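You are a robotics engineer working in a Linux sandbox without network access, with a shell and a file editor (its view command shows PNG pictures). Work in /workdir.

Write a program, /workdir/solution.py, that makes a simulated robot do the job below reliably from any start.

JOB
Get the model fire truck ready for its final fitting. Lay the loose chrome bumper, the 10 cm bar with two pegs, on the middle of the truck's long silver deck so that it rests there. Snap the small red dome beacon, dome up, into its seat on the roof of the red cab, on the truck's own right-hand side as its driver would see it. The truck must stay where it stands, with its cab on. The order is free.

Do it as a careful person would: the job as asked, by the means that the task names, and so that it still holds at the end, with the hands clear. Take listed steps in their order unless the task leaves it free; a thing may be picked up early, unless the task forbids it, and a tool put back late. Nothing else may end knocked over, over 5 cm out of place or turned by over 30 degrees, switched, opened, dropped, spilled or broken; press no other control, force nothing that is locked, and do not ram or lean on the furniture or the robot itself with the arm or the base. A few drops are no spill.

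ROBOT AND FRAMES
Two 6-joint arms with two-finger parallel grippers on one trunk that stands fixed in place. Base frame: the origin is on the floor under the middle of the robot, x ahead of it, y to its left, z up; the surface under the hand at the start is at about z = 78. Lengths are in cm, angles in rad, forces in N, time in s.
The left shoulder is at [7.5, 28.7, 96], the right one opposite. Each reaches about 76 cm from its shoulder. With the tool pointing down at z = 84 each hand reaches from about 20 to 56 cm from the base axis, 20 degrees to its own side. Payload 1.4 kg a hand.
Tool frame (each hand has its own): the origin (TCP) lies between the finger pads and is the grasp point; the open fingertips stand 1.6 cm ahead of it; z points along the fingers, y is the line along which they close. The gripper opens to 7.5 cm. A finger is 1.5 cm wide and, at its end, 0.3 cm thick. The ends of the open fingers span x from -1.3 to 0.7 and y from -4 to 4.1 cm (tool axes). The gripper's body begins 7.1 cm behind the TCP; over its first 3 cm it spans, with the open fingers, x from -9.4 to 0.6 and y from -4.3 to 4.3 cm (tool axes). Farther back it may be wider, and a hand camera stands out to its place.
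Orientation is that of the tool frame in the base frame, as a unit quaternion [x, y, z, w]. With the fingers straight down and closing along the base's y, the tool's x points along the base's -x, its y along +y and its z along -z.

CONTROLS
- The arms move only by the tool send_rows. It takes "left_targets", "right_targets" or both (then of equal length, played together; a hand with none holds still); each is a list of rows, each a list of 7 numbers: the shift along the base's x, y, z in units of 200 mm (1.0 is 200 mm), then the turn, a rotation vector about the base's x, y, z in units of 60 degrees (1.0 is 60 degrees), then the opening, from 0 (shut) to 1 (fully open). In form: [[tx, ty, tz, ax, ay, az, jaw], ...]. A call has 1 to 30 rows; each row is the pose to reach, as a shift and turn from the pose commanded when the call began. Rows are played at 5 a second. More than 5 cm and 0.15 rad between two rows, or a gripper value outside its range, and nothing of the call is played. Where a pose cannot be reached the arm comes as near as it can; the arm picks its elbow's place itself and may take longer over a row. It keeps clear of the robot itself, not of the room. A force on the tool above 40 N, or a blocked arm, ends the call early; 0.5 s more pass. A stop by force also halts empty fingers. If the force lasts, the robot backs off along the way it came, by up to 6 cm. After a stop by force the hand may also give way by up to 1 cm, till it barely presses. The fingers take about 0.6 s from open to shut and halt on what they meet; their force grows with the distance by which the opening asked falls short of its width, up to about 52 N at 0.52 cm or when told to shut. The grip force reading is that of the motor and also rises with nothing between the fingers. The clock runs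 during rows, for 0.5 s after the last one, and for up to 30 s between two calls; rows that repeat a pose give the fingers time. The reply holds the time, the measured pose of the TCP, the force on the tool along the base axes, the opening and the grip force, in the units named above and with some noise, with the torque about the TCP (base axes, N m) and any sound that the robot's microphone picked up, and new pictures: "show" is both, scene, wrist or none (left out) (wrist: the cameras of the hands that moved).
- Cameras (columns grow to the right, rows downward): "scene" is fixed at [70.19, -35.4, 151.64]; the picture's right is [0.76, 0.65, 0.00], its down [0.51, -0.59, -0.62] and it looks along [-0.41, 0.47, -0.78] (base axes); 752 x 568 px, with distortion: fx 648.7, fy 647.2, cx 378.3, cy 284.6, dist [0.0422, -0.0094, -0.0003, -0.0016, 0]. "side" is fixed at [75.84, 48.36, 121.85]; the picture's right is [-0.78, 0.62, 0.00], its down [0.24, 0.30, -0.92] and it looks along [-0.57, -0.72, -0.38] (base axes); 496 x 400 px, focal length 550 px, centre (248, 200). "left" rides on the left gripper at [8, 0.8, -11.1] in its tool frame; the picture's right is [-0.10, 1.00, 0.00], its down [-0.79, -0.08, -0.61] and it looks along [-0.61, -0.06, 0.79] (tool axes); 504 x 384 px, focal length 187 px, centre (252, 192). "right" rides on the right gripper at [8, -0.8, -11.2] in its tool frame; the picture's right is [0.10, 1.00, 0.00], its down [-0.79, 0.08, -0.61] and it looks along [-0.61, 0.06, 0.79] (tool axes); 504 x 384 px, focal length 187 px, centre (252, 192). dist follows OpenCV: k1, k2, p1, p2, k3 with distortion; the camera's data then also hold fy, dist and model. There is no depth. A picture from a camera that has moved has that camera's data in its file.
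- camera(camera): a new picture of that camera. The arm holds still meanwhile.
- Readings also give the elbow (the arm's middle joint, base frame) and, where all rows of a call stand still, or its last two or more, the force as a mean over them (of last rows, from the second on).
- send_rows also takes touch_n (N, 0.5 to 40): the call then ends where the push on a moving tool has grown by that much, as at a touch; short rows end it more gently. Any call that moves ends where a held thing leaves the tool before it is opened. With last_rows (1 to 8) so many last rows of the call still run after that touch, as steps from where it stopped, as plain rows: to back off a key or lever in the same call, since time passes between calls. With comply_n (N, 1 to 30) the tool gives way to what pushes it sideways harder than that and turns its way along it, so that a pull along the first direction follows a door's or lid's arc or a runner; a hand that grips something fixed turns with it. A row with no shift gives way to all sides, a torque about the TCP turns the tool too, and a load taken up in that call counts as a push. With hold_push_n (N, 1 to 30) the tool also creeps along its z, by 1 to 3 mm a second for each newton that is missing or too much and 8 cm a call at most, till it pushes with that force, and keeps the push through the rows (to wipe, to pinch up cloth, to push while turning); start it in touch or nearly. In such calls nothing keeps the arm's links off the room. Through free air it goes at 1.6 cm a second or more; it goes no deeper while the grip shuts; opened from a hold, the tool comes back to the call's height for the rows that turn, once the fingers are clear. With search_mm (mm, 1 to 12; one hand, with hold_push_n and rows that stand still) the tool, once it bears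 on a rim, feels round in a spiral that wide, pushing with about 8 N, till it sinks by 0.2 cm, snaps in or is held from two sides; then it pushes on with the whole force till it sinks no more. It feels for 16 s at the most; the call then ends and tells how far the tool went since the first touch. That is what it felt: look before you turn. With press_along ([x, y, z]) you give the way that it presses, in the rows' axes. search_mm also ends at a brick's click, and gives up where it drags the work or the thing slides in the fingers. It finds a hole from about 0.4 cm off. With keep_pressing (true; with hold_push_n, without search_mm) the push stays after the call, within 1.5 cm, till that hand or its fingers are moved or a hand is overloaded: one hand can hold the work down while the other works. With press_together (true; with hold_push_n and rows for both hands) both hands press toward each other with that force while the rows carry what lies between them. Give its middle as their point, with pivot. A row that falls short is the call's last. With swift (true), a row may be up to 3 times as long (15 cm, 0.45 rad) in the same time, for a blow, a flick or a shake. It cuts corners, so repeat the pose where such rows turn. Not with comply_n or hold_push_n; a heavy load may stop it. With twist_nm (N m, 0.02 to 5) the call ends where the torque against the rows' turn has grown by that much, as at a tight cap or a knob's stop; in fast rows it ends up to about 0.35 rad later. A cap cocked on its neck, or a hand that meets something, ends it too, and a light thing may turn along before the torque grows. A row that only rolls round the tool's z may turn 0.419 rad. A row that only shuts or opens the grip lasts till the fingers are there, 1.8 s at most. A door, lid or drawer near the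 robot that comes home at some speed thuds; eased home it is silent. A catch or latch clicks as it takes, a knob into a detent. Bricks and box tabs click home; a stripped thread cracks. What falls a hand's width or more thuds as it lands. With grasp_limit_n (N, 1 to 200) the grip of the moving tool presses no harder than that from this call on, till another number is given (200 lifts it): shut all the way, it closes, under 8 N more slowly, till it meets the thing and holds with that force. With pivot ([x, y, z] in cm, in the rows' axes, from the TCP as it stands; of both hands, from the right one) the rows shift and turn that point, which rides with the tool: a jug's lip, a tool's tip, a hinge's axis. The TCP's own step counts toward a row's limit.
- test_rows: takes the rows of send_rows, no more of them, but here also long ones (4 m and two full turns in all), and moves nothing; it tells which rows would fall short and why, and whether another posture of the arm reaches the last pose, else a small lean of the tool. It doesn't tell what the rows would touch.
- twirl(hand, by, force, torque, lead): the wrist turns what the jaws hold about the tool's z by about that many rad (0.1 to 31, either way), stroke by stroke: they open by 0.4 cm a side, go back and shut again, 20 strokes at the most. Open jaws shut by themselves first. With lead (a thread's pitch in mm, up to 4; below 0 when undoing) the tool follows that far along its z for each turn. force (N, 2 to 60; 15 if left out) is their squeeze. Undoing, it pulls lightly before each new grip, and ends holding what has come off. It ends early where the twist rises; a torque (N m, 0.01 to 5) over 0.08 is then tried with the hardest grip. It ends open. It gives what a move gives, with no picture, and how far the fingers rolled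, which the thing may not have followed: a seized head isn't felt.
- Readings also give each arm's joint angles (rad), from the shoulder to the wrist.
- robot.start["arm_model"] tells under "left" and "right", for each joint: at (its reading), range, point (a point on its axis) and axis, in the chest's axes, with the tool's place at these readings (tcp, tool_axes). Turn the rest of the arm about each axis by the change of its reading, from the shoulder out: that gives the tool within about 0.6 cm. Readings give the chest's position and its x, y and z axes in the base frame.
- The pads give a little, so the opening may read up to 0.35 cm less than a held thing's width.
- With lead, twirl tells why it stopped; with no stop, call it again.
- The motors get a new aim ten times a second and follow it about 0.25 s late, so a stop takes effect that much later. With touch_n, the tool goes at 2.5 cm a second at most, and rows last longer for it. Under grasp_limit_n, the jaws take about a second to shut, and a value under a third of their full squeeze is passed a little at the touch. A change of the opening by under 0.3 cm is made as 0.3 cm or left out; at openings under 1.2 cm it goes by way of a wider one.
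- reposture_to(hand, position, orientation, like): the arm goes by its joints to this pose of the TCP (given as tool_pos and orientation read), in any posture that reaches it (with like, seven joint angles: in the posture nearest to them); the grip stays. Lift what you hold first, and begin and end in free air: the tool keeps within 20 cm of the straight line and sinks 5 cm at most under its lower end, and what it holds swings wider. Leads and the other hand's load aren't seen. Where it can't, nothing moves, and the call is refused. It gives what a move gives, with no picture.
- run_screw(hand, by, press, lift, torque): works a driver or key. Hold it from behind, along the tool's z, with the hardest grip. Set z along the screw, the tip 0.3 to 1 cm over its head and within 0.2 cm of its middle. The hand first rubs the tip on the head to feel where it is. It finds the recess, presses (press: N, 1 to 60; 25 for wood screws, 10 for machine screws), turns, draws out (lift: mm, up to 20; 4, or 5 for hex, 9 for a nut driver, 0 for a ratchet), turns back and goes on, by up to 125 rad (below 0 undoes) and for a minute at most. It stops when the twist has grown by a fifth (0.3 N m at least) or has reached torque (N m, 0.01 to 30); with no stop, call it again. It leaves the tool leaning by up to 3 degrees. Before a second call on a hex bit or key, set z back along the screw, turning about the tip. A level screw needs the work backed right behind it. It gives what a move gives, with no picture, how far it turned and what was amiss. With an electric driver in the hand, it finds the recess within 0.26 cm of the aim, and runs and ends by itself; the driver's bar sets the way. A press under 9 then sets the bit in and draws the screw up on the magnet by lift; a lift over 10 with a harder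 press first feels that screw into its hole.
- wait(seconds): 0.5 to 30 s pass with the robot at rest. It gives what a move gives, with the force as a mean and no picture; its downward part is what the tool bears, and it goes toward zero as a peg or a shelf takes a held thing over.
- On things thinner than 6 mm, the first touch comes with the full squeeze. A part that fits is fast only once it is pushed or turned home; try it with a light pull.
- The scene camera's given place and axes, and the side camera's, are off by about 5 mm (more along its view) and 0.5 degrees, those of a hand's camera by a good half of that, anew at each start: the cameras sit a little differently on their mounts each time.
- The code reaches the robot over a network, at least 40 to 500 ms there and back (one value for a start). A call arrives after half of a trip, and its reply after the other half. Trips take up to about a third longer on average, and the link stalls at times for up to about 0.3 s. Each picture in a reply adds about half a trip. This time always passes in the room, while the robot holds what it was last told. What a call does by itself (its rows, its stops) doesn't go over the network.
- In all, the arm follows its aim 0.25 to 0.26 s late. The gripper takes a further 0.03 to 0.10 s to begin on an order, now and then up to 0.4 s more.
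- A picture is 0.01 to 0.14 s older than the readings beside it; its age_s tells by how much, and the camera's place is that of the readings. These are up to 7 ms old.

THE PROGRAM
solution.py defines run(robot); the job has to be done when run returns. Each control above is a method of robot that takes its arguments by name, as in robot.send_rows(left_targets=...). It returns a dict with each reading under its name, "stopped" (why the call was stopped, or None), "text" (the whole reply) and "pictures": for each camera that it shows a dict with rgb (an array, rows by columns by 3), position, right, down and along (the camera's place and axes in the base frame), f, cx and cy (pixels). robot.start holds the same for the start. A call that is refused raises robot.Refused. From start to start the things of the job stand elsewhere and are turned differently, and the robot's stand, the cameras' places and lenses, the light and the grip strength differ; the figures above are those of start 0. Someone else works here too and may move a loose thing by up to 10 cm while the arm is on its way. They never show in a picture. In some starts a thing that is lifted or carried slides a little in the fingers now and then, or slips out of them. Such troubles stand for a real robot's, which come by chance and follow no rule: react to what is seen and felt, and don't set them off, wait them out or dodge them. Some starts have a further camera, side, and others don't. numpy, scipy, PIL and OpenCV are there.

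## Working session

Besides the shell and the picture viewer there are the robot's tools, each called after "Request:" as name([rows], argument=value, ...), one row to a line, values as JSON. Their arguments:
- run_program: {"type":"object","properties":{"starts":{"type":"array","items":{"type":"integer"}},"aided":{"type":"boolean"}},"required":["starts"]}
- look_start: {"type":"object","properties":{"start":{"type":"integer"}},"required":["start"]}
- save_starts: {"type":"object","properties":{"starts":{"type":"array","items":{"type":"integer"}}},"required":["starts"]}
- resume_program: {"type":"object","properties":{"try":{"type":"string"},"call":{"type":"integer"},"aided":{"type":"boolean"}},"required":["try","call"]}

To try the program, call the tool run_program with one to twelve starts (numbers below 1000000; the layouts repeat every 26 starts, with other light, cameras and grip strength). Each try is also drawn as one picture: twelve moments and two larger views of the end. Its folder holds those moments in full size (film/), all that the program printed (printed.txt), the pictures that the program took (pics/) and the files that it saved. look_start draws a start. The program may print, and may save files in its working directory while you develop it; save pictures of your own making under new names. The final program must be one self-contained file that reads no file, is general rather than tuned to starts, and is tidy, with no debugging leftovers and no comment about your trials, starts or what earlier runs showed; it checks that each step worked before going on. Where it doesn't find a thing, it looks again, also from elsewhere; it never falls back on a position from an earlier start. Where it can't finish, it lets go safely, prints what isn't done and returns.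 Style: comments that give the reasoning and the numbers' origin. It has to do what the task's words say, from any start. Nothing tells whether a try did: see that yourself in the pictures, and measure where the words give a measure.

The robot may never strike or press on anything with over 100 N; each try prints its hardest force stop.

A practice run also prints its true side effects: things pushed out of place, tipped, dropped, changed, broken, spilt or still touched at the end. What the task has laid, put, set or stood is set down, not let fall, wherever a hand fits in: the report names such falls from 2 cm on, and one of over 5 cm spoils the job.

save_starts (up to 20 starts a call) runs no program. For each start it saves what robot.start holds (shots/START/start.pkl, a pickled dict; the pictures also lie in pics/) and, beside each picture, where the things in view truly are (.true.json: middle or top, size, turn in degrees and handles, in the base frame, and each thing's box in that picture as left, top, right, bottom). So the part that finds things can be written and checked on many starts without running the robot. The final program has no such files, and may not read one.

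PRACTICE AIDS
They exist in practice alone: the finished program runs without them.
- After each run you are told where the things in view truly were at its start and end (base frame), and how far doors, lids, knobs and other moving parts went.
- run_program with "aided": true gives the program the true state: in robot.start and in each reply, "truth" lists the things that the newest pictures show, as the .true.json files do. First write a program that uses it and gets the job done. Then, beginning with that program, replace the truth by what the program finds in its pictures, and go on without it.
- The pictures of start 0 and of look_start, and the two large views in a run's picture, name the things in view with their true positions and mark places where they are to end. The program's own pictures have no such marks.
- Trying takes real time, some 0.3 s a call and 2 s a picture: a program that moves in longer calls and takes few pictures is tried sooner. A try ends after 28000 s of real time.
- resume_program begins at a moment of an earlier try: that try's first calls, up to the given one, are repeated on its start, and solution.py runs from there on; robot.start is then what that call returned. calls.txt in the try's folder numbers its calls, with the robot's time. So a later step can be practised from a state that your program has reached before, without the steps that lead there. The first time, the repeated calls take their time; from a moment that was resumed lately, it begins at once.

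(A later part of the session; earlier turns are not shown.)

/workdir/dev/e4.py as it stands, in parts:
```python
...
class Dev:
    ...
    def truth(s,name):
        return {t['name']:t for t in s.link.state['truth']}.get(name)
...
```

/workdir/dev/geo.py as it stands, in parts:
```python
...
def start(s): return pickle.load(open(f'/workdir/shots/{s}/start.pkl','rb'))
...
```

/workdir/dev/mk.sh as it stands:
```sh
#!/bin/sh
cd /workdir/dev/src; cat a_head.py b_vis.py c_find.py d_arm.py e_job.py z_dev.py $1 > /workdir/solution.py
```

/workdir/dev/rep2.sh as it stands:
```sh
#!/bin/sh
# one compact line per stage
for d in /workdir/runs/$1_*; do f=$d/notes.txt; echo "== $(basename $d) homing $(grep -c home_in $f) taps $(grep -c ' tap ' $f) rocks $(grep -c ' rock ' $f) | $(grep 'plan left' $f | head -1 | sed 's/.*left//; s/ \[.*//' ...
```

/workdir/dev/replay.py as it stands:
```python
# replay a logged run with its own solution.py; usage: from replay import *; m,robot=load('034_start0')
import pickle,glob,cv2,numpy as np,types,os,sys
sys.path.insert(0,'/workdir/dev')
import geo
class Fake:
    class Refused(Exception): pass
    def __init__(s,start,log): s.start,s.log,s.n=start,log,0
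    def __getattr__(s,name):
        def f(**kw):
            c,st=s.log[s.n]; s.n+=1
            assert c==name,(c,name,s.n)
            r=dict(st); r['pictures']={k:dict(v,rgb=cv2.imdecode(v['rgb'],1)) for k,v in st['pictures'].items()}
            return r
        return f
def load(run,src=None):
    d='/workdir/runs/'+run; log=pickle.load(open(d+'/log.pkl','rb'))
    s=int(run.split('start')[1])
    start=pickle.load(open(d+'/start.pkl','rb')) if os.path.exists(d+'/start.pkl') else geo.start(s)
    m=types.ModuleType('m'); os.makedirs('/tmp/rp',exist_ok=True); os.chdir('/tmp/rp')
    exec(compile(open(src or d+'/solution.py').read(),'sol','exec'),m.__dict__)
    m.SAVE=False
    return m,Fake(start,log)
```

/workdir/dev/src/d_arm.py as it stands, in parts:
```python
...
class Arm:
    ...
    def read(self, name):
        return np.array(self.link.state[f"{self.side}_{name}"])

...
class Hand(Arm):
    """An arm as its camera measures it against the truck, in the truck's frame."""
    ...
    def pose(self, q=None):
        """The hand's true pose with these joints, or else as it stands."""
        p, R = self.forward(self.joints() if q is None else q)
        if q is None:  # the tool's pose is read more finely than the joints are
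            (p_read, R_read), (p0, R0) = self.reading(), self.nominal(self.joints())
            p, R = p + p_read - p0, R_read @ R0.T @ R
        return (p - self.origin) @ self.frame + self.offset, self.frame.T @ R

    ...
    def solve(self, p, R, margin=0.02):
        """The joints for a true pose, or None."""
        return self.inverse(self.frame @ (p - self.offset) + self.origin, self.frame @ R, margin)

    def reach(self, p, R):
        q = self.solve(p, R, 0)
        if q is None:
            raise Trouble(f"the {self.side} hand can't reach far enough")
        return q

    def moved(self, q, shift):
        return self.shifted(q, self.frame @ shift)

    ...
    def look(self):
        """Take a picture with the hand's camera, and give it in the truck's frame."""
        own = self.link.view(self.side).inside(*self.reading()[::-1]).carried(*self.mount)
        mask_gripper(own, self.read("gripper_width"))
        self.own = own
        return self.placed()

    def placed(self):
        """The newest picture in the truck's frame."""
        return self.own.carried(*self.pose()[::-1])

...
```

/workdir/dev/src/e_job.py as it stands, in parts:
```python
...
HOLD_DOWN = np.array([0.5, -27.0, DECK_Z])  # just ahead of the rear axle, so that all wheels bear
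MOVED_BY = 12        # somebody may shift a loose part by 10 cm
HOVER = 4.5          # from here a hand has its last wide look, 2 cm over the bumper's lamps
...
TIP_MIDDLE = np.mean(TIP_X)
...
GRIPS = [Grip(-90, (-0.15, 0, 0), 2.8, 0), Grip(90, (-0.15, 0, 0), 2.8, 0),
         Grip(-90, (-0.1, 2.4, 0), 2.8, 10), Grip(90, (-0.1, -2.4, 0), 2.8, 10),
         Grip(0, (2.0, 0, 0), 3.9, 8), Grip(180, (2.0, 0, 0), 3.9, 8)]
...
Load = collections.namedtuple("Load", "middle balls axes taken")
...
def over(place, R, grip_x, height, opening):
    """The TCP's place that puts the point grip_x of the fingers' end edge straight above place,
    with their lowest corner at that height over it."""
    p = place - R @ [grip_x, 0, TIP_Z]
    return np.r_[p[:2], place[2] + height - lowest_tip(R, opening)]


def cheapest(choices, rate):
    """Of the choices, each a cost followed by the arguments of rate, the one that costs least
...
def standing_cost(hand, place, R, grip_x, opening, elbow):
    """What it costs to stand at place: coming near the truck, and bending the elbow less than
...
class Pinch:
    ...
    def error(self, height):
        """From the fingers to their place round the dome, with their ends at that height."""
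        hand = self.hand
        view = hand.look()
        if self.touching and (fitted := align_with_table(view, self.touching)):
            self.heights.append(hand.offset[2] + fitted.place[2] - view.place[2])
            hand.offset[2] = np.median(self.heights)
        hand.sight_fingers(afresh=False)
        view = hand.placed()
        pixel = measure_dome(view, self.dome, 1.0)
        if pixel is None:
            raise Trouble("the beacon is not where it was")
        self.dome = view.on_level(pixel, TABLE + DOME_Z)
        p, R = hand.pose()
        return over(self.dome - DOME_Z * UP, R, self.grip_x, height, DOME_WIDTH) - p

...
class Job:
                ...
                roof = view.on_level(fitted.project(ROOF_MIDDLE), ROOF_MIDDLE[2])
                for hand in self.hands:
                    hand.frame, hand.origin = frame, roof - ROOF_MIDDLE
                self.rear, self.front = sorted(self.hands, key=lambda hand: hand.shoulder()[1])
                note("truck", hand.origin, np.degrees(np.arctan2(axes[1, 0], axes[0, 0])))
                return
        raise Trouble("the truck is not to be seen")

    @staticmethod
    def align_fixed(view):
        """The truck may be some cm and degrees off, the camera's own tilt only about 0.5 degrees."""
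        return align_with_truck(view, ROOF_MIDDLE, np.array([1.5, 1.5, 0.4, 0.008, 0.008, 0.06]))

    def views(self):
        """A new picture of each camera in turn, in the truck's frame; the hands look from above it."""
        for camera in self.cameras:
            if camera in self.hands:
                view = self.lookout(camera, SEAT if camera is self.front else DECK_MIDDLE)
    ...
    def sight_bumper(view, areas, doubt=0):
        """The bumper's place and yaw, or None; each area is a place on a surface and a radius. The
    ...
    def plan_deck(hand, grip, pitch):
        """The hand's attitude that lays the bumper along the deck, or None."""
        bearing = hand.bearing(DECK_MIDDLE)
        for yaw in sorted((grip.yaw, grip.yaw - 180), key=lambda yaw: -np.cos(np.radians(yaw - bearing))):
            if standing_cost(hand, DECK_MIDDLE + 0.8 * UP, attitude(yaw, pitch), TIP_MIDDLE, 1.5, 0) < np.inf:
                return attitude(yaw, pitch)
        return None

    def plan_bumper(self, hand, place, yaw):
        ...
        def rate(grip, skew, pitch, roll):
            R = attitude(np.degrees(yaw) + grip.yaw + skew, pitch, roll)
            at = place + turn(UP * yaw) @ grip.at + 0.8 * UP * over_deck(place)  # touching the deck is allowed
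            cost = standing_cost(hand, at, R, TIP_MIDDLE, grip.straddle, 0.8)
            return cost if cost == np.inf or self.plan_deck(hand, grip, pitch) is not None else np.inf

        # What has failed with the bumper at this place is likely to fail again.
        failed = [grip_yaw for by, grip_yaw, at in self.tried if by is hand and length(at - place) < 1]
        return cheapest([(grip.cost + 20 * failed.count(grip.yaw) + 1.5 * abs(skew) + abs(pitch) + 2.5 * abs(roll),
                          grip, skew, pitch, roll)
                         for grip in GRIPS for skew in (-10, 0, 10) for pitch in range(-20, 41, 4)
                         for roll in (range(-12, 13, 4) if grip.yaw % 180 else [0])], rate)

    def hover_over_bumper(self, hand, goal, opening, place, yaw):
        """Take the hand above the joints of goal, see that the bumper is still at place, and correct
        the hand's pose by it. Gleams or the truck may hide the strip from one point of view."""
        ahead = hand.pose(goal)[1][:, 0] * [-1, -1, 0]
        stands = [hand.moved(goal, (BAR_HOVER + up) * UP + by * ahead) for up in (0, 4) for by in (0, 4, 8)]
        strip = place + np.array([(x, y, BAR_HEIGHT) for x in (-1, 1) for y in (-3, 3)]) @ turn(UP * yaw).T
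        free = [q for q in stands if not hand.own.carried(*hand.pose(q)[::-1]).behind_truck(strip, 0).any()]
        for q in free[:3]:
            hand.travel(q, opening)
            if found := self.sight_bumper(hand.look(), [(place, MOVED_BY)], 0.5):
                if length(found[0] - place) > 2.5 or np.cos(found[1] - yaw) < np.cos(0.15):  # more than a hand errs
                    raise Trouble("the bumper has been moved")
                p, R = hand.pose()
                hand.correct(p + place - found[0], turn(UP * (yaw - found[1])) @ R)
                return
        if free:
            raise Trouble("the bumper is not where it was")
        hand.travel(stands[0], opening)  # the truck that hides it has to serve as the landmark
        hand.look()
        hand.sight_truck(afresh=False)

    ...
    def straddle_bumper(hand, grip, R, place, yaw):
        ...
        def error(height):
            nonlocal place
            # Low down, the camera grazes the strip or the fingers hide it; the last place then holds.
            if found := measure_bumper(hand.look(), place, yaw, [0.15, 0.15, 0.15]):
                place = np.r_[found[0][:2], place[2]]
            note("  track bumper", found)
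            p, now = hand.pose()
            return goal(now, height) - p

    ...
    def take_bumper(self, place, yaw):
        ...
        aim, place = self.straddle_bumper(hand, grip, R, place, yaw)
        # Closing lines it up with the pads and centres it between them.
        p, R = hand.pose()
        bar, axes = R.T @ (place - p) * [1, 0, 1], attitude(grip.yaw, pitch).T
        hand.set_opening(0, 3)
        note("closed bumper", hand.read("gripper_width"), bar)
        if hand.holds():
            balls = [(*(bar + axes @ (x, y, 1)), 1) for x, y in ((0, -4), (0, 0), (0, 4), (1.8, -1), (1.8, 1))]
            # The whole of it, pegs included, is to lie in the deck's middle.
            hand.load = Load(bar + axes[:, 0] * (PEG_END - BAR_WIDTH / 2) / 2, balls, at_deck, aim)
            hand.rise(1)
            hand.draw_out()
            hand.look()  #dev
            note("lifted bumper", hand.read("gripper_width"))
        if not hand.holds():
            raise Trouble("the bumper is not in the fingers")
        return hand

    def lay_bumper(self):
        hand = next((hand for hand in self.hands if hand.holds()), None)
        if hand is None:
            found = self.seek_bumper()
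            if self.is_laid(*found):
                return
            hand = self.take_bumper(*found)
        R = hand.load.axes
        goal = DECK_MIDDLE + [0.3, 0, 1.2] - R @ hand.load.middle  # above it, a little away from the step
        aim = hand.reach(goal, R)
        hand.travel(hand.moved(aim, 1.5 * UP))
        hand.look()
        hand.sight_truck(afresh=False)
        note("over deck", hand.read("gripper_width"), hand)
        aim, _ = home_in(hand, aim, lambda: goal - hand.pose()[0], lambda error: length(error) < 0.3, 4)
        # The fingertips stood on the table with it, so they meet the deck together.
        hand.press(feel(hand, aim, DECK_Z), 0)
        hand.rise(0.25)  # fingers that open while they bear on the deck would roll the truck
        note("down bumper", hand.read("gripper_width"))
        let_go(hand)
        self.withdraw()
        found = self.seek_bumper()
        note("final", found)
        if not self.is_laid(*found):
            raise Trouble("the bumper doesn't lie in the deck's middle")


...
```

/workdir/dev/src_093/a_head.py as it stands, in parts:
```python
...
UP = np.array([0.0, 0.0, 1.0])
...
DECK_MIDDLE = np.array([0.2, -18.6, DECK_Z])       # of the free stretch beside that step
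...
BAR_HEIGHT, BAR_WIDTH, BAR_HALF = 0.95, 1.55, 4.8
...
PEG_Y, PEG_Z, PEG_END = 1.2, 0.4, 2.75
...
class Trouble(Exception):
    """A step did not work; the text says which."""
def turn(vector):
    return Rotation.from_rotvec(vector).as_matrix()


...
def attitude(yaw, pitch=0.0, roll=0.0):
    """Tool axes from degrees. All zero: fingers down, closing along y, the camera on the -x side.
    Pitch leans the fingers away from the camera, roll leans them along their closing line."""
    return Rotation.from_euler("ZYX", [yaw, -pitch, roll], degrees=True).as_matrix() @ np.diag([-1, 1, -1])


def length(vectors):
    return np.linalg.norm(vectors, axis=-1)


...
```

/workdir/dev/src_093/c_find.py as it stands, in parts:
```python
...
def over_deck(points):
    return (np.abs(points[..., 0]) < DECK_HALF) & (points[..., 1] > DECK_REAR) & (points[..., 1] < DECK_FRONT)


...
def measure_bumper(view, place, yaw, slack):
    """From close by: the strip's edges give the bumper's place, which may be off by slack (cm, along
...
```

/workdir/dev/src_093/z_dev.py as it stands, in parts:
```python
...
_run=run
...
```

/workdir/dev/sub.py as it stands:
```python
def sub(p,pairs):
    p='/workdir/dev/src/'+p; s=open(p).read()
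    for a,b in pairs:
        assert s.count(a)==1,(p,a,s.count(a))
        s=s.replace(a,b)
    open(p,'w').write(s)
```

```bash
cd /workdir/dev; ./rep2.sh 097 | cut -c1-230; sed -n '/released/,$p' ../runs/097_start179/notes.txt | cut -c1-200 | head -50; echo; sed -n '/released/,$p' ../runs/097_start177/notes.txt | cut -c1-200 | head -40
```

```text
== 097_start1022 homing 60 taps 3 rocks 0 |  (27.12 -55 30) t2 w0.59  |  right (28.00 (90 (-0.15 0 0) 2.80 0) 0 28 0)  w 1.4 t0 y-8  | bu[  0.7 -18.9  85. ] t0 y0
== 097_start174 homing 23 taps 27 rocks 0 |  (15.55 -55 18) t3 w0.61  |  right (0.00 (-90 (-0.15 0 0) 2.80 0) 0 0 0)  w 1.41 t3 y151  | bu[  0.7 -18.1  85. ] t0 y179
== 097_start175 homing 28 taps 4 rocks 0 |  (23.15 -50 24) t0 w0.6  |  right (0.00 (90 (-0.15 0 0) 2.80 0) 0 0 0)  w 1.4 t0 y-168  | bu[  0.7 -18.4  85. ] t0 y1
#120 TROUBLE lay_bumper the bumper has been moved be[ 2.6 0.4 87.7] t0 y-72> bu[ 10.1 -40.6 79.2] t0 y-169 
== 097_start176 homing 21 taps 1 rocks 0 |  (27.12 -55 30) t4 w0.61  |  right (16.00 (-90 (-0.15 0 0) 2.80 0) 0 16 0)  w 1.41 t2 y123  | bu[  0.6 -18.8  85. ] t0 y-178
== 097_start177 homing 29 taps 1 rocks 0 |  (25.97 -55 27) t1 w0.6  |  right (16.00 (0 (2.00 0 0) 3.90 8) 0 8 0)  w 0.0 t0 y30 w 2.58 t1 y30  | bu[  0.  -18.5  85. ] t0 y0
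#101 TROUBLE lay_bumper the bumper is not in the fingers be[ 2.6 0.4 87.7] t0 y-65> bu[ 9. -38. 79.2] t0 y30 
== 097_start178 homing 31 taps 1 rocks 0 |  (37.46 -50 30) t0 w0.62  |  right (12.00 (90 (-0.15 0 0) 2.80 0) 0 12 0)  w 1.4 t2 y-62  | bu[  0.3 -18.7  85. ] t0 y2
== 097_start179 homing 21 taps 2 rocks 0 |  (25.99 -55 27) t2 w0.6  |  right (10.00 (-90 (-0.15 0 0) 2.80 0) 0 0 4)  w 1.41 t8 y18  | 
#103 TROUBLE lay_bumper the right hand can't reach far enough be[ 2.6 0.4 87.7] t0 y-67> bu[ 12. -34.9 79.9] t8 y18 
#105 TROUBLE lay_bumper the right hand can't reach far enough be[ 2.6 0.4 87.7] t0 y-67> bu[-22.1 -52.9 100.1] t5 y64 
#105 TROUBLE lay_bumper the right hand can't reach far enough be[ 2.6 0.4 87.7] t0 y-67> bu[-22.1 -52.9 100.1] t5 y64 
#105 TROUBLE lay_bumper the right hand can't reach far enough be[ 2.6 0.4 87.7] t0 y-67> bu[-22.1 -52.9 100.1] t5 y64 
#105 TROUBLE lay_bumper the right hand can't reach far enough be[ 2.6 0.4 87.7] t0 y-67> bu[-22.1 -52.9 100.1] t5 y64 
#105 TROUBLE lay_bumper the right hand can't reach far enough be[ 2.6 0.4 87.7] t0 y-67> bu[-22.1 -52.9 100.1] t5 y64 
== 097_start180 homing 20 taps 2 rocks 0 |  (15.12 -55 18) t3 w0.6  |  right (0.00 (-90 (-0.15 0 0) 2.80 0) 0 0 0)  w 1.41 t1 y-5  | bu[  0.6 -18.5  85. ] t0 y-180
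== 097_start181 homing 20 taps 4 rocks 0 |  (20.50 -50 24) t2 w0.6  |  right (0.00 (90 (-0.15 0 0) 2.80 0) 0 0 0)  w 1.43 t3 y-109  | bu[  0.7 -18.4  85. ] t0 y1
== 097_start182 homing 26 taps 1 rocks 0 |  (24.12 -55 27) t4 w0.6  |  right (8.00 (-90 (-0.15 0 0) 2.80 0) 0 8 0)  w 1.4 t3 y104  | bu[  0.1 -18.9  85. ] t0 y180
== 097_start183 homing 25 taps 1 rocks 0 |  (32.27 -55 30) t2 w0.6  |  right (23.81 (-90 (-0.15 0 0) 2.80 0) 0 0 0)  w 1.41 t0 y9  | bu[  0.3 -18.6  85. ] t0 y-180
#87 TROUBLE lay_bumper the bumper is not where it was be[ 2.6 0.4 87.7] t0 y-66> bu[ 10.2 -27.9 79.2] t0 y9 
== 097_start199 homing 33 taps 1 rocks 0 |  (65.24 -50 33) t2 w0.59  |  right (54.54 (90 (-0.15 0 0) 2.80 0) 0 -20 12)  w 1.39 t2 y169  | bu[  0.4 -18.7  85. ] t0 y179
#84 released <l dp[-0.61 -0.02  0.24] dR[-0.4  2.3  2.6] be[ 2.6  0.4 87.7] t0 y-67> True 
#89 sight bumper 0.78 [ 11.83 -35.2   78.  ] ([ 11.79 -35.28  78.  ] 0.35) bu[ 12.5 -34.8  79.2] t0 y20
#91 lookout <r dp[-1.    0.53  0.15] dR[-1.6 -1.  -4.4] be[ 2.6  0.4 87.7] t0 y-67> 
#91 sight bumper 0.67 [ 11.54 -35.15  78.  ] ([ 11.57 -35.16  78.  ] 0.34) bu[ 12.5 -34.8  79.2] t0 y20
#91 plan right (10.00 (-90 (-0.15 0 0) 2.80 0) 0 0 4) 
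#93 sight bumper 0.93 [ 11.82 -35.29  77.5 ] ([ 11.77 -35.12  77.77] 0.34) bu[ 12.5 -34.8  79.2] t0 y20
#95   track bumper ([ 11.59 -35.03  77.88] 0.34) bu[ 12.5 -34.8  79.2] t0 y20
#95   home_in [0.23 0.13 0.05] 
#97   track bumper ([ 11.61 -35.02  77.92] 0.34) bu[ 12.5 -34.8  79.2] t0 y20
#97   home_in [-0.04  0.02 -0.23] 
#98 touch <r dp[-1.14  0.4   0.15] dR[-1.6 -1.  -4.4] be[ 2.6  0.4 87.7] t0 y-67> 0.90 -0.03 
#100   track bumper ([ 11.63 -35.03  77.9 ] 0.34) bu[ 12.5 -34.8  79.2] t0 y20
#100   home_in [-0.08  0.07 -0.  ] 
#101 closed bumper 1.41 [0.16 0.   1.81] bu[ 12.4 -34.9  79.5] t8 y18
#103 lifted bumper 1.41 bu[ 12.  -34.9  79.9] t8 y18
#103 TROUBLE lay_bumper the right hand can't reach far enough <l dp[-0.61 -0.02  0.24] dR[-0.4  2.3  2.6] be[ 2.6  0.4 87.7] t0 y-67> bu[ 12.  -34.9  79.9] t8 y18 
#105 TROUBLE lay_bumper the right hand can't reach far enough <l dp[-0.61 -0.02  0.24] dR[-0.4  2.3  2.6] be[ 2.6  0.4 87.7] t0 y-67> bu[-22.1 -52.9 100.1] t5 y64 
#105 TROUBLE lay_bumper the right hand can't reach far enough <l dp[-0.61 -0.02  0.24] dR[-0.4  2.3  2.6] be[ 2.6  0.4 87.7] t0 y-67> bu[-22.1 -52.9 100.1] t5 y64 
#105 TROUBLE lay_bumper the right hand can't reach far enough <l dp[-0.61 -0.02  0.24] dR[-0.4  2.3  2.6] be[ 2.6  0.4 87.7] t0 y-67> bu[-22.1 -52.9 100.1] t5 y64 
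#105 TROUBLE lay_bumper the right hand can't reach far enough <l dp[-0.61 -0.02  0.24] dR[-0.4  2.3  2.6] be[ 2.6  0.4 87.7] t0 y-67> bu[-22.1 -52.9 100.1] t5 y64 
#105 TROUBLE lay_bumper the right hand can't reach far enough <l dp[-0.61 -0.02  0.24] dR[-0.4  2.3  2.6] be[ 2.6  0.4 87.7] t0 y-67> bu[-22.1 -52.9 100.1] t5 y64 
#112 cpu 12.33 

#84 released <l dp[0.64 0.81 0.02] dR[0.3 0.1 4.6] be[ 2.6  0.4 87.7] t0 y-65> True 
#89 sight bumper 0.89 [ 12.8 -30.   78. ] ([ 12.71 -29.98  78.  ] 0.08) bu[ 13.5 -29.8  79.3] t2 y5
#91 lookout <r dp[1.08 0.72 0.06] dR[1.7 1.  1.2] be[ 2.6  0.4 87.7] t0 y-65> 
#91 sight bumper 0.56 [ 12.51 -29.78  78.  ] ([ 12.61 -29.9   78.01] 0.08) bu[ 13.5 -29.8  79.3] t2 y5
#91 plan right (10.00 (-90 (-0.15 0 0) 2.80 0) 0 0 4) 
#93 sight bumper 0.89 [ 12.63 -30.1   77.5 ] ([ 12.52 -29.85  77.89] 0.09) bu[ 13.5 -29.8  79.3] t2 y5
#95   track bumper None bu[  9.  -38.   79.2] t0 y30
#95   home_in [0.27 0.   0.15] 
#97   track bumper None bu[  9.  -38.   79.2] t0 y30
#97   home_in [-0.01 -0.06 -0.34] 
#98 touch <r dp[1.19 0.63 0.06] dR[1.7 1.  1.3] be[ 2.6  0.4 87.7] t0 y-65> 0.90 0.03 
#100   track bumper None bu[  9.  -38.   79.2] t0 y30
#100   home_in [-0.02  0.01 -0.  ] 
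#101 closed bumper 0.0 [0.08 0.   1.84] bu[  9.  -38.   79.2] t0 y30
#101 TROUBLE lay_bumper the bumper is not in the fingers <l dp[0.64 0.81 0.02] dR[0.3 0.1 4.6] be[ 2.6  0.4 87.7] t0 y-65> bu[  9.  -38.   79.2] t0 y30 
#106 sight bumper 0.69 [  8.54 -38.97  78.  ] ([  8.41 -38.89  78.  ] 0.52) bu[  9.  -38.   79.2] t0 y30
#108 lookout <r dp[1.17 0.54 0.06] dR[1.7 0.7 1.1] be[ 2.6  0.4 87.7] t0 y-65> 
#108 sight bumper 0.13 [ 12.36 -41.36  78.  ] None bu[  9.  -38.   79.2] t0 y30
#108 plan right (16.00 (0 (2.00 0 0) 3.90 8) 0 8 0) 
#110 sight bumper 0.80 [  8.41 -38.44  77.5 ] ([  8.31 -38.44  77.81] 0.52) bu[  9.  -38.   79.2] t0 y30
#112   track bumper ([  8.5  -38.79  77.87] 0.53) bu[  9.  -38.   79.2] t0 y30
#112   home_in [ 0.49 -0.05  0.06] 
#114   track bumper ([  8.51 -38.81  77.89] 0.52) bu[  9.  -38.   79.2] t0 y30
#114   home_in [-0.06  0.   -0.09] 
#115 touch <r dp[1.31 0.13 0.06] dR[1.7 0.7 0.9] be[ 2.6  0.4 87.7] t0 y-65> 0.90 0.01 
#117   track bumper ([  8.52 -38.67  77.87] 0.53) bu[  9.  -38.   79.2] t0 y30
#117   home_in [ 0.02  0.14 -0.  ] 
#118 closed bumper 2.58 [1.99 0.   1.57] bu[  9.1 -38.1  79.2] t1 y30
#121 lifted bumper 2.58 bu[ 11.2 -38.   79.9] t1 y30
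#123 over deck 2.58 <r dp[1.11 0.52 0.04] dR[1.7 0.7 0.9] be[ 2.6  0.4 87.7] t0 y-65> 
#124   home_in [ 0.31 -0.32  0.15] 
#125   home_in [ 0.14 -0.18 -0.08] 
#126 touch <r dp[1.11 0.52 0.04] dR[1.7 0.7 0.9] be[ 2.6  0.4 87.7] t0 y-65> 0.90 0.08 
#128 down bumper 2.58 bu[  0.1 -18.5  85.3] t2 y0
#133 sight bumper 0.57 [ -1.  -18.2  83.8] ([ -0.84 -18.54  83.79] 0.02) bu[  0.  -18.5  85. ] t0 y0
#133 final ([ -0.83 -18.58  83.8 ] 0.02) bu[  0.  -18.5  85. ] t0 y0
#133 cpu 20.27 
```

```bash
cd /workdir/dev; cat > u2.py <<'E'
from replay import *
m,robot=load('097_start179')
np.set_printoptions(precision=3,suppress=True)
orig=m.Hand.reach
def reach(self,p,R):
    q=self.solve(p,R,0)
    if q is None:
        print('fail',p,R,self.low,self.high,self.bias)
        for pitch in (-4,-2,0,2,4,8):
            for dz in (-1.2,0,1.5):
                print(pitch,dz,self.solve(p+[0,0,dz],m.attitude(-90,pitch),0),self.solve(p+[0,0,dz],m.attitude(90,pitch),0))
        g=m.GRIPS[0]; P=m.over(m.DECK_MIDDLE+0.8*m.UP,R,m.TIP_MIDDLE,0,1.5); print(P,self.solve(P,R,0.06),self.solve(P,R,0))
        raise SystemExit
    return q
m.Hand.reach=reach
m._run(robot)
E
python3 u2.py
```

```text
   #78 heard: snap
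fail [  1.488 -18.444  86.809] [[ 0. -1.  0.]
 [-1. -0.  0.]
 [ 0.  0. -1.]] [-2.583 -1.536  0.3   -1.536  0.035 -2.059] [3.019 2.059 3.054 1.536 3.107 2.059] [ 0.     0.     0.    -0.028 -0.018 -0.077]
-4 -1.2 None None
-4 0 None None
-4 1.5 None None
-2 -1.2 None None
-2 0 None None
-2 1.5 None None
0 -1.2 None [ 0.647  1.215  0.426  1.529  1.588 -0.845]
0 0 None None
0 1.5 None None
2 -1.2 None [ 0.638  1.142  0.564  1.443  1.56  -0.854]
2 0 None [ 0.638  1.166  0.469  1.514  1.56  -0.854]
2 1.5 None None
4 -1.2 None [ 0.628  1.092  0.658  1.379  1.532 -0.862]
4 0 None [ 0.628  1.102  0.589  1.437  1.532 -0.862]
4 1.5 None [ 0.628  1.136  0.464  1.529  1.532 -0.862]
8 -1.2 None [ 0.609  1.013  0.801  1.275  1.474 -0.878]
8 0 None [ 0.609  1.015  0.75   1.325  1.474 -0.878]
8 1.5 None [ 0.609  1.025  0.672  1.393  1.474 -0.878]
[  0.2   -18.535  86.2  ] [ 0.661  1.087  0.654  1.429  1.588 -0.831] [ 0.661  1.087  0.654  1.429  1.588 -0.831]
```

```bash
cd /workdir/dev; python3 - <<'E'
from sub import sub
sub('d_arm.py',[('''    def reach(self, p, R):
        q = self.solve(p, R, 0)
        if q is None:
            raise Trouble(f"the {self.side} hand can't reach far enough")
        return q
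''','''    def reach(self, p, R):
        """The joints for a true pose. Up to 3 cm beyond the arm's range, the attitude gives way."""
        outward = turn(UP * np.radians(self.bearing(p)))[:, 0]
        for beyond in range(4):
            if (q := self.solve(p - beyond * outward, R, 0)) is not None:
                return self.moved(q, beyond * outward)
        raise Trouble(f"the {self.side} hand can't reach far enough")
''')])
sub('e_job.py',[('''        """The hand's attitude that lays the bumper along the deck, or None."""
        bearing = hand.bearing(DECK_MIDDLE)
        for yaw in sorted((grip.yaw, grip.yaw - 180), key=lambda yaw: -np.cos(np.radians(yaw - bearing))):
            if standing_cost(hand, DECK_MIDDLE + 0.8 * UP, attitude(yaw, pitch), TIP_MIDDLE, 1.5, 0) < np.inf:
                return attitude(yaw, pitch)
        return None
''','''        """The cost of laying the bumper along the deck with that grip, and the hand's attitude for it."""
        def way_round(yaw):
            R = attitude(yaw + grip.yaw, pitch)
            at = BUMPER_GOAL + turn(UP * np.radians(yaw)) @ (grip.at - BUMPER_MIDDLE) + TOUCHING * UP
            twist = 1 - np.cos(np.radians(yaw + grip.yaw - hand.bearing(at)))
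            return standing_cost(hand, at, R, TIP_MIDDLE, 1.5, 0.8) + twist, R

        return min(map(way_round, (0, 180)), key=lambda way: way[0])
'''),
('''            at = place + turn(UP * yaw) @ grip.at + 0.8 * UP * over_deck(place)  # touching the deck is allowed
            cost = standing_cost(hand, at, R, TIP_MIDDLE, grip.straddle, 0.8)
            return cost if cost == np.inf or self.plan_deck(hand, grip, pitch) is not None else np.inf

        # What has failed with the bumper at this place is likely to fail again.
        failed = [grip_yaw for by, grip_yaw, at in self.tried if by is hand and length(at - place) < 1]
        return cheapest([(grip.cost + 20 * failed.count(grip.yaw) + 1.5 * abs(skew) + abs(pitch) + 2.5 * abs(roll),
                          grip, skew, pitch, roll)
                         for grip in GRIPS for skew in (-10, 0, 10) for pitch in range(-20, 41, 4)
                         for roll in (range(-12, 13, 4) if grip.yaw % 180 else [0])], rate)
''','''            at = place + turn(UP * yaw) @ grip.at + TOUCHING * UP * over_deck(place)
            return standing_cost(hand, at, R, TIP_MIDDLE, grip.straddle, 0.8)

        # What has failed with the bumper at this place is likely to fail again.
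        failed = [grip_yaw for by, grip_yaw, at in self.tried if by is hand and length(at - place) < 1]
        choices = []
        for grip, pitch in itertools.product(GRIPS, range(-20, 41, 4)):
            cost = grip.cost + 20 * failed.count(grip.yaw) + abs(pitch) + self.plan_deck(hand, grip, pitch)[0]
            rolls = range(-12, 13, 4) if grip.yaw % 180 else [0]  # the pegs are too low for any
            choices += [(cost + 1.5 * abs(skew) + 2.5 * abs(roll), grip, skew, pitch, roll)
                        for skew in (-10, 0, 10) for roll in rolls]
        return cheapest(choices, rate)
'''),
("self.plan_deck(hand, grip, pitch)\n        goal","self.plan_deck(hand, grip, pitch)[1]\n        goal"),
('''            # The whole of it, pegs included, is to lie in the deck's middle.
            hand.load = Load(bar + axes[:, 0] * (PEG_END - BAR_WIDTH / 2) / 2, balls, at_deck, aim)
''','''            hand.load = Load(bar + axes @ BUMPER_MIDDLE, balls, at_deck, aim)
'''),
('''        goal = DECK_MIDDLE + [0.3, 0, 1.2] - R @ hand.load.middle  # above it, a little away from the step
''','''        goal = BUMPER_GOAL + 1.2 * UP - R @ hand.load.middle  # higher than the hand can err
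'''),
('''MOVED_BY = 12 ''','''BUMPER_GOAL = DECK_MIDDLE + [0.3, 0, 0]     # a little away from the step
BUMPER_MIDDLE = np.array([(PEG_END - BAR_WIDTH / 2) / 2, 0, 0])  # of the whole of it, pegs included
TOUCHING = 0.8       # fingers that are to touch the deck are planned this high, so as not to count as a clash
MOVED_BY = 12 '''),
('''    @staticmethod
    def straddle_bumper(hand, grip, R, place, yaw):''','''    def straddle_bumper(self, hand, grip, R, place, yaw):'''),
('''            if found := measure_bumper(hand.look(), place, yaw, [0.15, 0.15, 0.15]):
                place = np.r_[found[0][:2], place[2]]
''','''            if found := measure_bumper(hand.look(), place, yaw, [0.15, 0.15, 0.15]):
                place = np.r_[found[0][:2], place[2]]
            elif height > 0:
                self.confirm_bumper(hand, place, yaw)
'''),
('''            if found := self.sight_bumper(hand.look(), [(place, MOVED_BY)], 0.5):
                if length(found[0] - place) > 2.5 or np.cos(found[1] - yaw) < np.cos(0.15):  # more than a hand errs
                    raise Trouble("the bumper has been moved")
                p, R = hand.pose()
''','''            hand.look()
            if found := self.confirm_bumper(hand, place, yaw):
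                p, R = hand.pose()
'''),
('''    def hover_over_bumper(self''','''    def confirm_bumper(self, hand, place, yaw):
        """Where the hand's newest picture shows the bumper, or None. It must be within the hand's own error."""
        found = self.sight_bumper(hand.placed(), [(place, MOVED_BY)], 0.5)
        if found and (length(found[0] - place) > 2.5 or np.cos(found[1] - yaw) < np.cos(0.15)):
            raise Trouble("the bumper has been moved")
        return found

    def hover_over_bumper(self'''),
])
E
./mk.sh; cat > u3.py <<'E'
# plan coverage: new vs old plan for all layouts, plus random moved places
import sys,pickle,types,numpy as np,time
sys.path.insert(0,'/workdir/dev'); import geo
def mod(d):
    m=types.ModuleType('m'); m.note=lambda *a:None
    exec(compile(''.join(open('/workdir/dev/%s/'%d+f).read() for f in ('a_head.py','b_vis.py','c_find.py','d_arm.py','e_job.py')),'s','exec'),m.__dict__); return m
class Rb: pass
np.set_printoptions(precision=2,suppress=True)
from multiprocessing import Pool
def one(s):
    out=[]
    st=geo.start(s); tr={t['name']:t for t in geo.truth(s)} if hasattr(geo,'truth') else None
    return st
import inspect; print(inspect.getsource(geo)[:1500])
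E
python3 u3.py; cat cov.py | head -40
```

```text
import pickle, json, glob, numpy as np, cv2
from scipy.spatial.transform import Rotation as Rot
from scipy.optimize import least_squares
np.set_printoptions(precision=2,suppress=True,linewidth=200)
class Cam:
    def __init__(s,d,shift=(0,0,0)):
        s.rgb=d['rgb']; s.p=np.array(d['position'],float)-np.array(shift,float)
        s.R=Rot.from_matrix(np.array([d['right'],d['down'],d['along']]).T).as_matrix()
        s.f=np.array([d['f'],d.get('fy',d['f'])]); s.c=np.array([d['cx'],d['cy']])-.5
        s.dist=np.array(d.get('dist',np.zeros(5)),float); s.p0=s.p.copy(); s.R0=s.R.copy()
    def proj(s,P,p=None,R=None):
        q=(np.asarray(P)-(s.p if p is None else p))@(s.R if R is None else R)
        z=np.maximum(q[...,2],1e-3); x=q[...,0]/z; y=q[...,1]/z
        if s.dist.any():
            k1,k2,p1,p2,k3=s.dist; r2=np.minimum(x*x+y*y,1.5); g=1+r2*(k1+r2*(k2+r2*k3))
            x,y=x*g+2*p1*x*y+p2*(r2+2*x*x), y*g+p1*(r2+2*y*y)+2*p2*x*y
        return np.stack([x,y],-1)*s.f+s.c
    def ray(s,uv):
        uv=np.asarray(uv,float); K=np.array([[s.f[0],0,s.c[0]],[0,s.f[1],s.c[1]],[0,0,1]])
        n=cv2.undistortPoints(uv.reshape(-1,1,2),K,s.dist).reshape(uv.shape)
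        d=np.concatenate([n,np.ones(n.shape[:-1]+(1,))],-1)@s.R.T
        return d/np.linalg.norm(d,axis=-1,keepdims=True)
    def onz(s,uv,z):
        d=s.ray(uv); return s.p+d*((z-s.p[2])/d[...,2])[...,None]
    def warp(s,P,img=None,interp=cv2.INTER_CUBIC):
        uv=s.proj(P).astype(np.float32); h,w=s.rgb.shape[:2]
from replay import *
import geo
from multiprocessing import Pool
cv2.setNumThreads(1)
def job(cab):
    m,robot=load('069_start130','/workdir/solution.py'); j=m.Job(robot)
    for h in j.hands: h.frame,h.origin=np.eye(3),np.array([*cab,0.])
    return m,j
CABS=[(40,4.8),(40,9.8),(40,14.8),(45,9.8),(45,14.8),(50,14.8)]
def one(a):
    cab,seed=a; m,j=job(cab); rng=np.random.default_rng(seed); out=[]
    while len(out)<12:
        p=np.array([rng.uniform(8.4,13.7),rng.uniform(-36.6,-13.6),78]); 
        if not 16<cab[1]+p[1]+45<60 and 0: continue
        d=rng.uniform(2,10); t=rng.uniform(0,6.28); p[:2]+=d*np.array([np.cos(t),np.sin(t)]); yaw=rng.uniform(-np.pi,np.pi)
        c=np.array([(-.8,-5,0),(-.8,5,0),(.8,5,0),(.8,-5,0),(2.75,1.3,0),(2.75,-1.3,0)])@m.turn(m.UP*yaw).T+p
        if c[:,0].min()<5.8: continue
        pl=[j.plan_bumper(h,p,yaw) for h in j.hands]
        out.append((cab,p[:2].round(1),round(np.degrees(yaw)),[None if x is None else round(x[0]) for x in pl]))
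    return out
if __name__=='__main__':
    for cab in CABS:
        m,j=job(cab); print(cab,j.plan_beacon(j.left,np.array([12,-2.8,78.8])))
    R=sum(Pool(os.cpu_count()).map(one,[(c,s+10*i) for i,c in enumerate(CABS) for s in range(3)]),[])
    bad=[r for r in R if r[3]==[None,None]]; print(len(R),len(bad))
    for r in bad: print(r)
```

```bash
cd /workdir/dev; ls; cat mk.sh; cat fin.py; cat cov.py; wc -l src/*
```

```text
__pycache__
_x.py
a.txt
b.txt
b1.py
b10.py
b11.py
b2.py
b3.py
b4.py
b5.py
b6.py
b7.py
b8.py
b9.py
bv_052_start17.pkl
bv_052_start7.pkl
bviews.pkl
c1.py
cams2_005_start0_left.pkl
cams2_015_start5_left.pkl
cams2_030_start5_left.pkl
cams2_032_start9_left.pkl
cams2_032_start9_right.pkl
cams_004_start0.pkl
cams_005_start0.pkl
core.py
core_old.py
cov.py
crop.py
d1.py
e1.py
e10.py
e11.py
e12.py
e13.py
e14.py
e15.py
e16.py
e2.py
e3.py
e4.py
e5.py
e6.py
e7.py
e8.py
e9.py
f1.py
f2.py
fin.py
final_093.py
ft.pkl
g1.py
geo.py
h1.py
h2.py
h_a.pkl
h_b.pkl
hs.pkl
j1.py
j2.py
j3.py
j4.py
j5.py
j6.py
j7.py
k1.py
k2.py
k3.py
kin.py
l1.py
l2.py
l3.py
l4.py
l5.py
l5.txt
l6.py
l7.py
lg.py
lg2.py
list.py
look.pkl
m.png
m1.png
m2.png
mk.sh
mont.py
mv.py
mviews
o0.png
o1.png
o1.py
o2.png
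o2.py
o3.py
o4.py
o5.py
o6.py
o7.py
o8.py
ortho.pkl
ortho2.pkl
p1.py
poses.py
r1.py
r2.py
r3.py
r4.py
r5.py
r6.py
r7.py
rep.sh
rep2.sh
replay.py
roof.pkl
rs.sh
s1.py
sh.py
sh2.py
src
src_034
src_042
src_052
src_061
src_066
src_069
src_082
src_090
src_091
src_093
sub.py
t1.py
t10.py
t11.py
t2.py
t3.py
t4.py
t5.py
t6.py
t7.py
t8.py
t9.py
tb.py
tc.py
td.py
te.py
tf.py
tg.py
th.py
ti.py
tj.py
tk.py
tl.py
tm.py
tn.py
tw.pkl
u1.py
u1.txt
u2.py
u3.py
x1.py
x2.py
x3.py
x4.py
x5.py
x6.py
x7.py
x8.py
x9.py
xlib.py
y1.py
y10.py
y11.py
y12.py
y13.py
y14.py
y15.py
y16.py
y17.py
y18.py
y2.py
y3.py
y3b.py
y4.py
y5.py
y6.py
y7.py
y8.py
y9.py
z1.py
zoom.py
zz.sh
#!/bin/sh
cd /workdir/dev/src; cat a_head.py b_vis.py c_find.py d_arm.py e_job.py z_dev.py $1 > /workdir/solution.py
# final build: strip dev lines
import re
s=''.join(open('/workdir/dev/src/'+f).read() for f in ('a_head.py','b_vis.py','c_find.py','d_arm.py','e_job.py'))
s='\n'.join(l for l in s.split('\n') if not re.match(r'\s*note\(',l) and '#dev' not in l)
s=re.sub(r'\n\n+(# -{60,})',r'\n\n\n\1',s)
open('/workdir/solution.py','w').write(s.rstrip('\n')+'\n')
from replay import *
import geo
from multiprocessing import Pool
cv2.setNumThreads(1)
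def job(cab):
    m,robot=load('069_start130','/workdir/solution.py'); j=m.Job(robot)
    for h in j.hands: h.frame,h.origin=np.eye(3),np.array([*cab,0.])
    return m,j
CABS=[(40,4.8),(40,9.8),(40,14.8),(45,9.8),(45,14.8),(50,14.8)]
def one(a):
    cab,seed=a; m,j=job(cab); rng=np.random.default_rng(seed); out=[]
    while len(out)<12:
        p=np.array([rng.uniform(8.4,13.7),rng.uniform(-36.6,-13.6),78]); 
        if not 16<cab[1]+p[1]+45<60 and 0: continue
        d=rng.uniform(2,10); t=rng.uniform(0,6.28); p[:2]+=d*np.array([np.cos(t),np.sin(t)]); yaw=rng.uniform(-np.pi,np.pi)
        c=np.array([(-.8,-5,0),(-.8,5,0),(.8,5,0),(.8,-5,0),(2.75,1.3,0),(2.75,-1.3,0)])@m.turn(m.UP*yaw).T+p
        if c[:,0].min()<5.8: continue
        pl=[j.plan_bumper(h,p,yaw) for h in j.hands]
        out.append((cab,p[:2].round(1),round(np.degrees(yaw)),[None if x is None else round(x[0]) for x in pl]))
    return out
if __name__=='__main__':
    for cab in CABS:
        m,j=job(cab); print(cab,j.plan_beacon(j.left,np.array([12,-2.8,78.8])))
    R=sum(Pool(os.cpu_count()).map(one,[(c,s+10*i) for i,c in enumerate(CABS) for s in range(3)]),[])
    bad=[r for r in R if r[3]==[None,None]]; print(len(R),len(bad))
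    for r in bad: print(r)
   84 src/a_head.py
  274 src/b_vis.py
  102 src/c_find.py
  358 src/d_arm.py
  719 src/e_job.py
   49 src/z_dev.py
 1586 total
```

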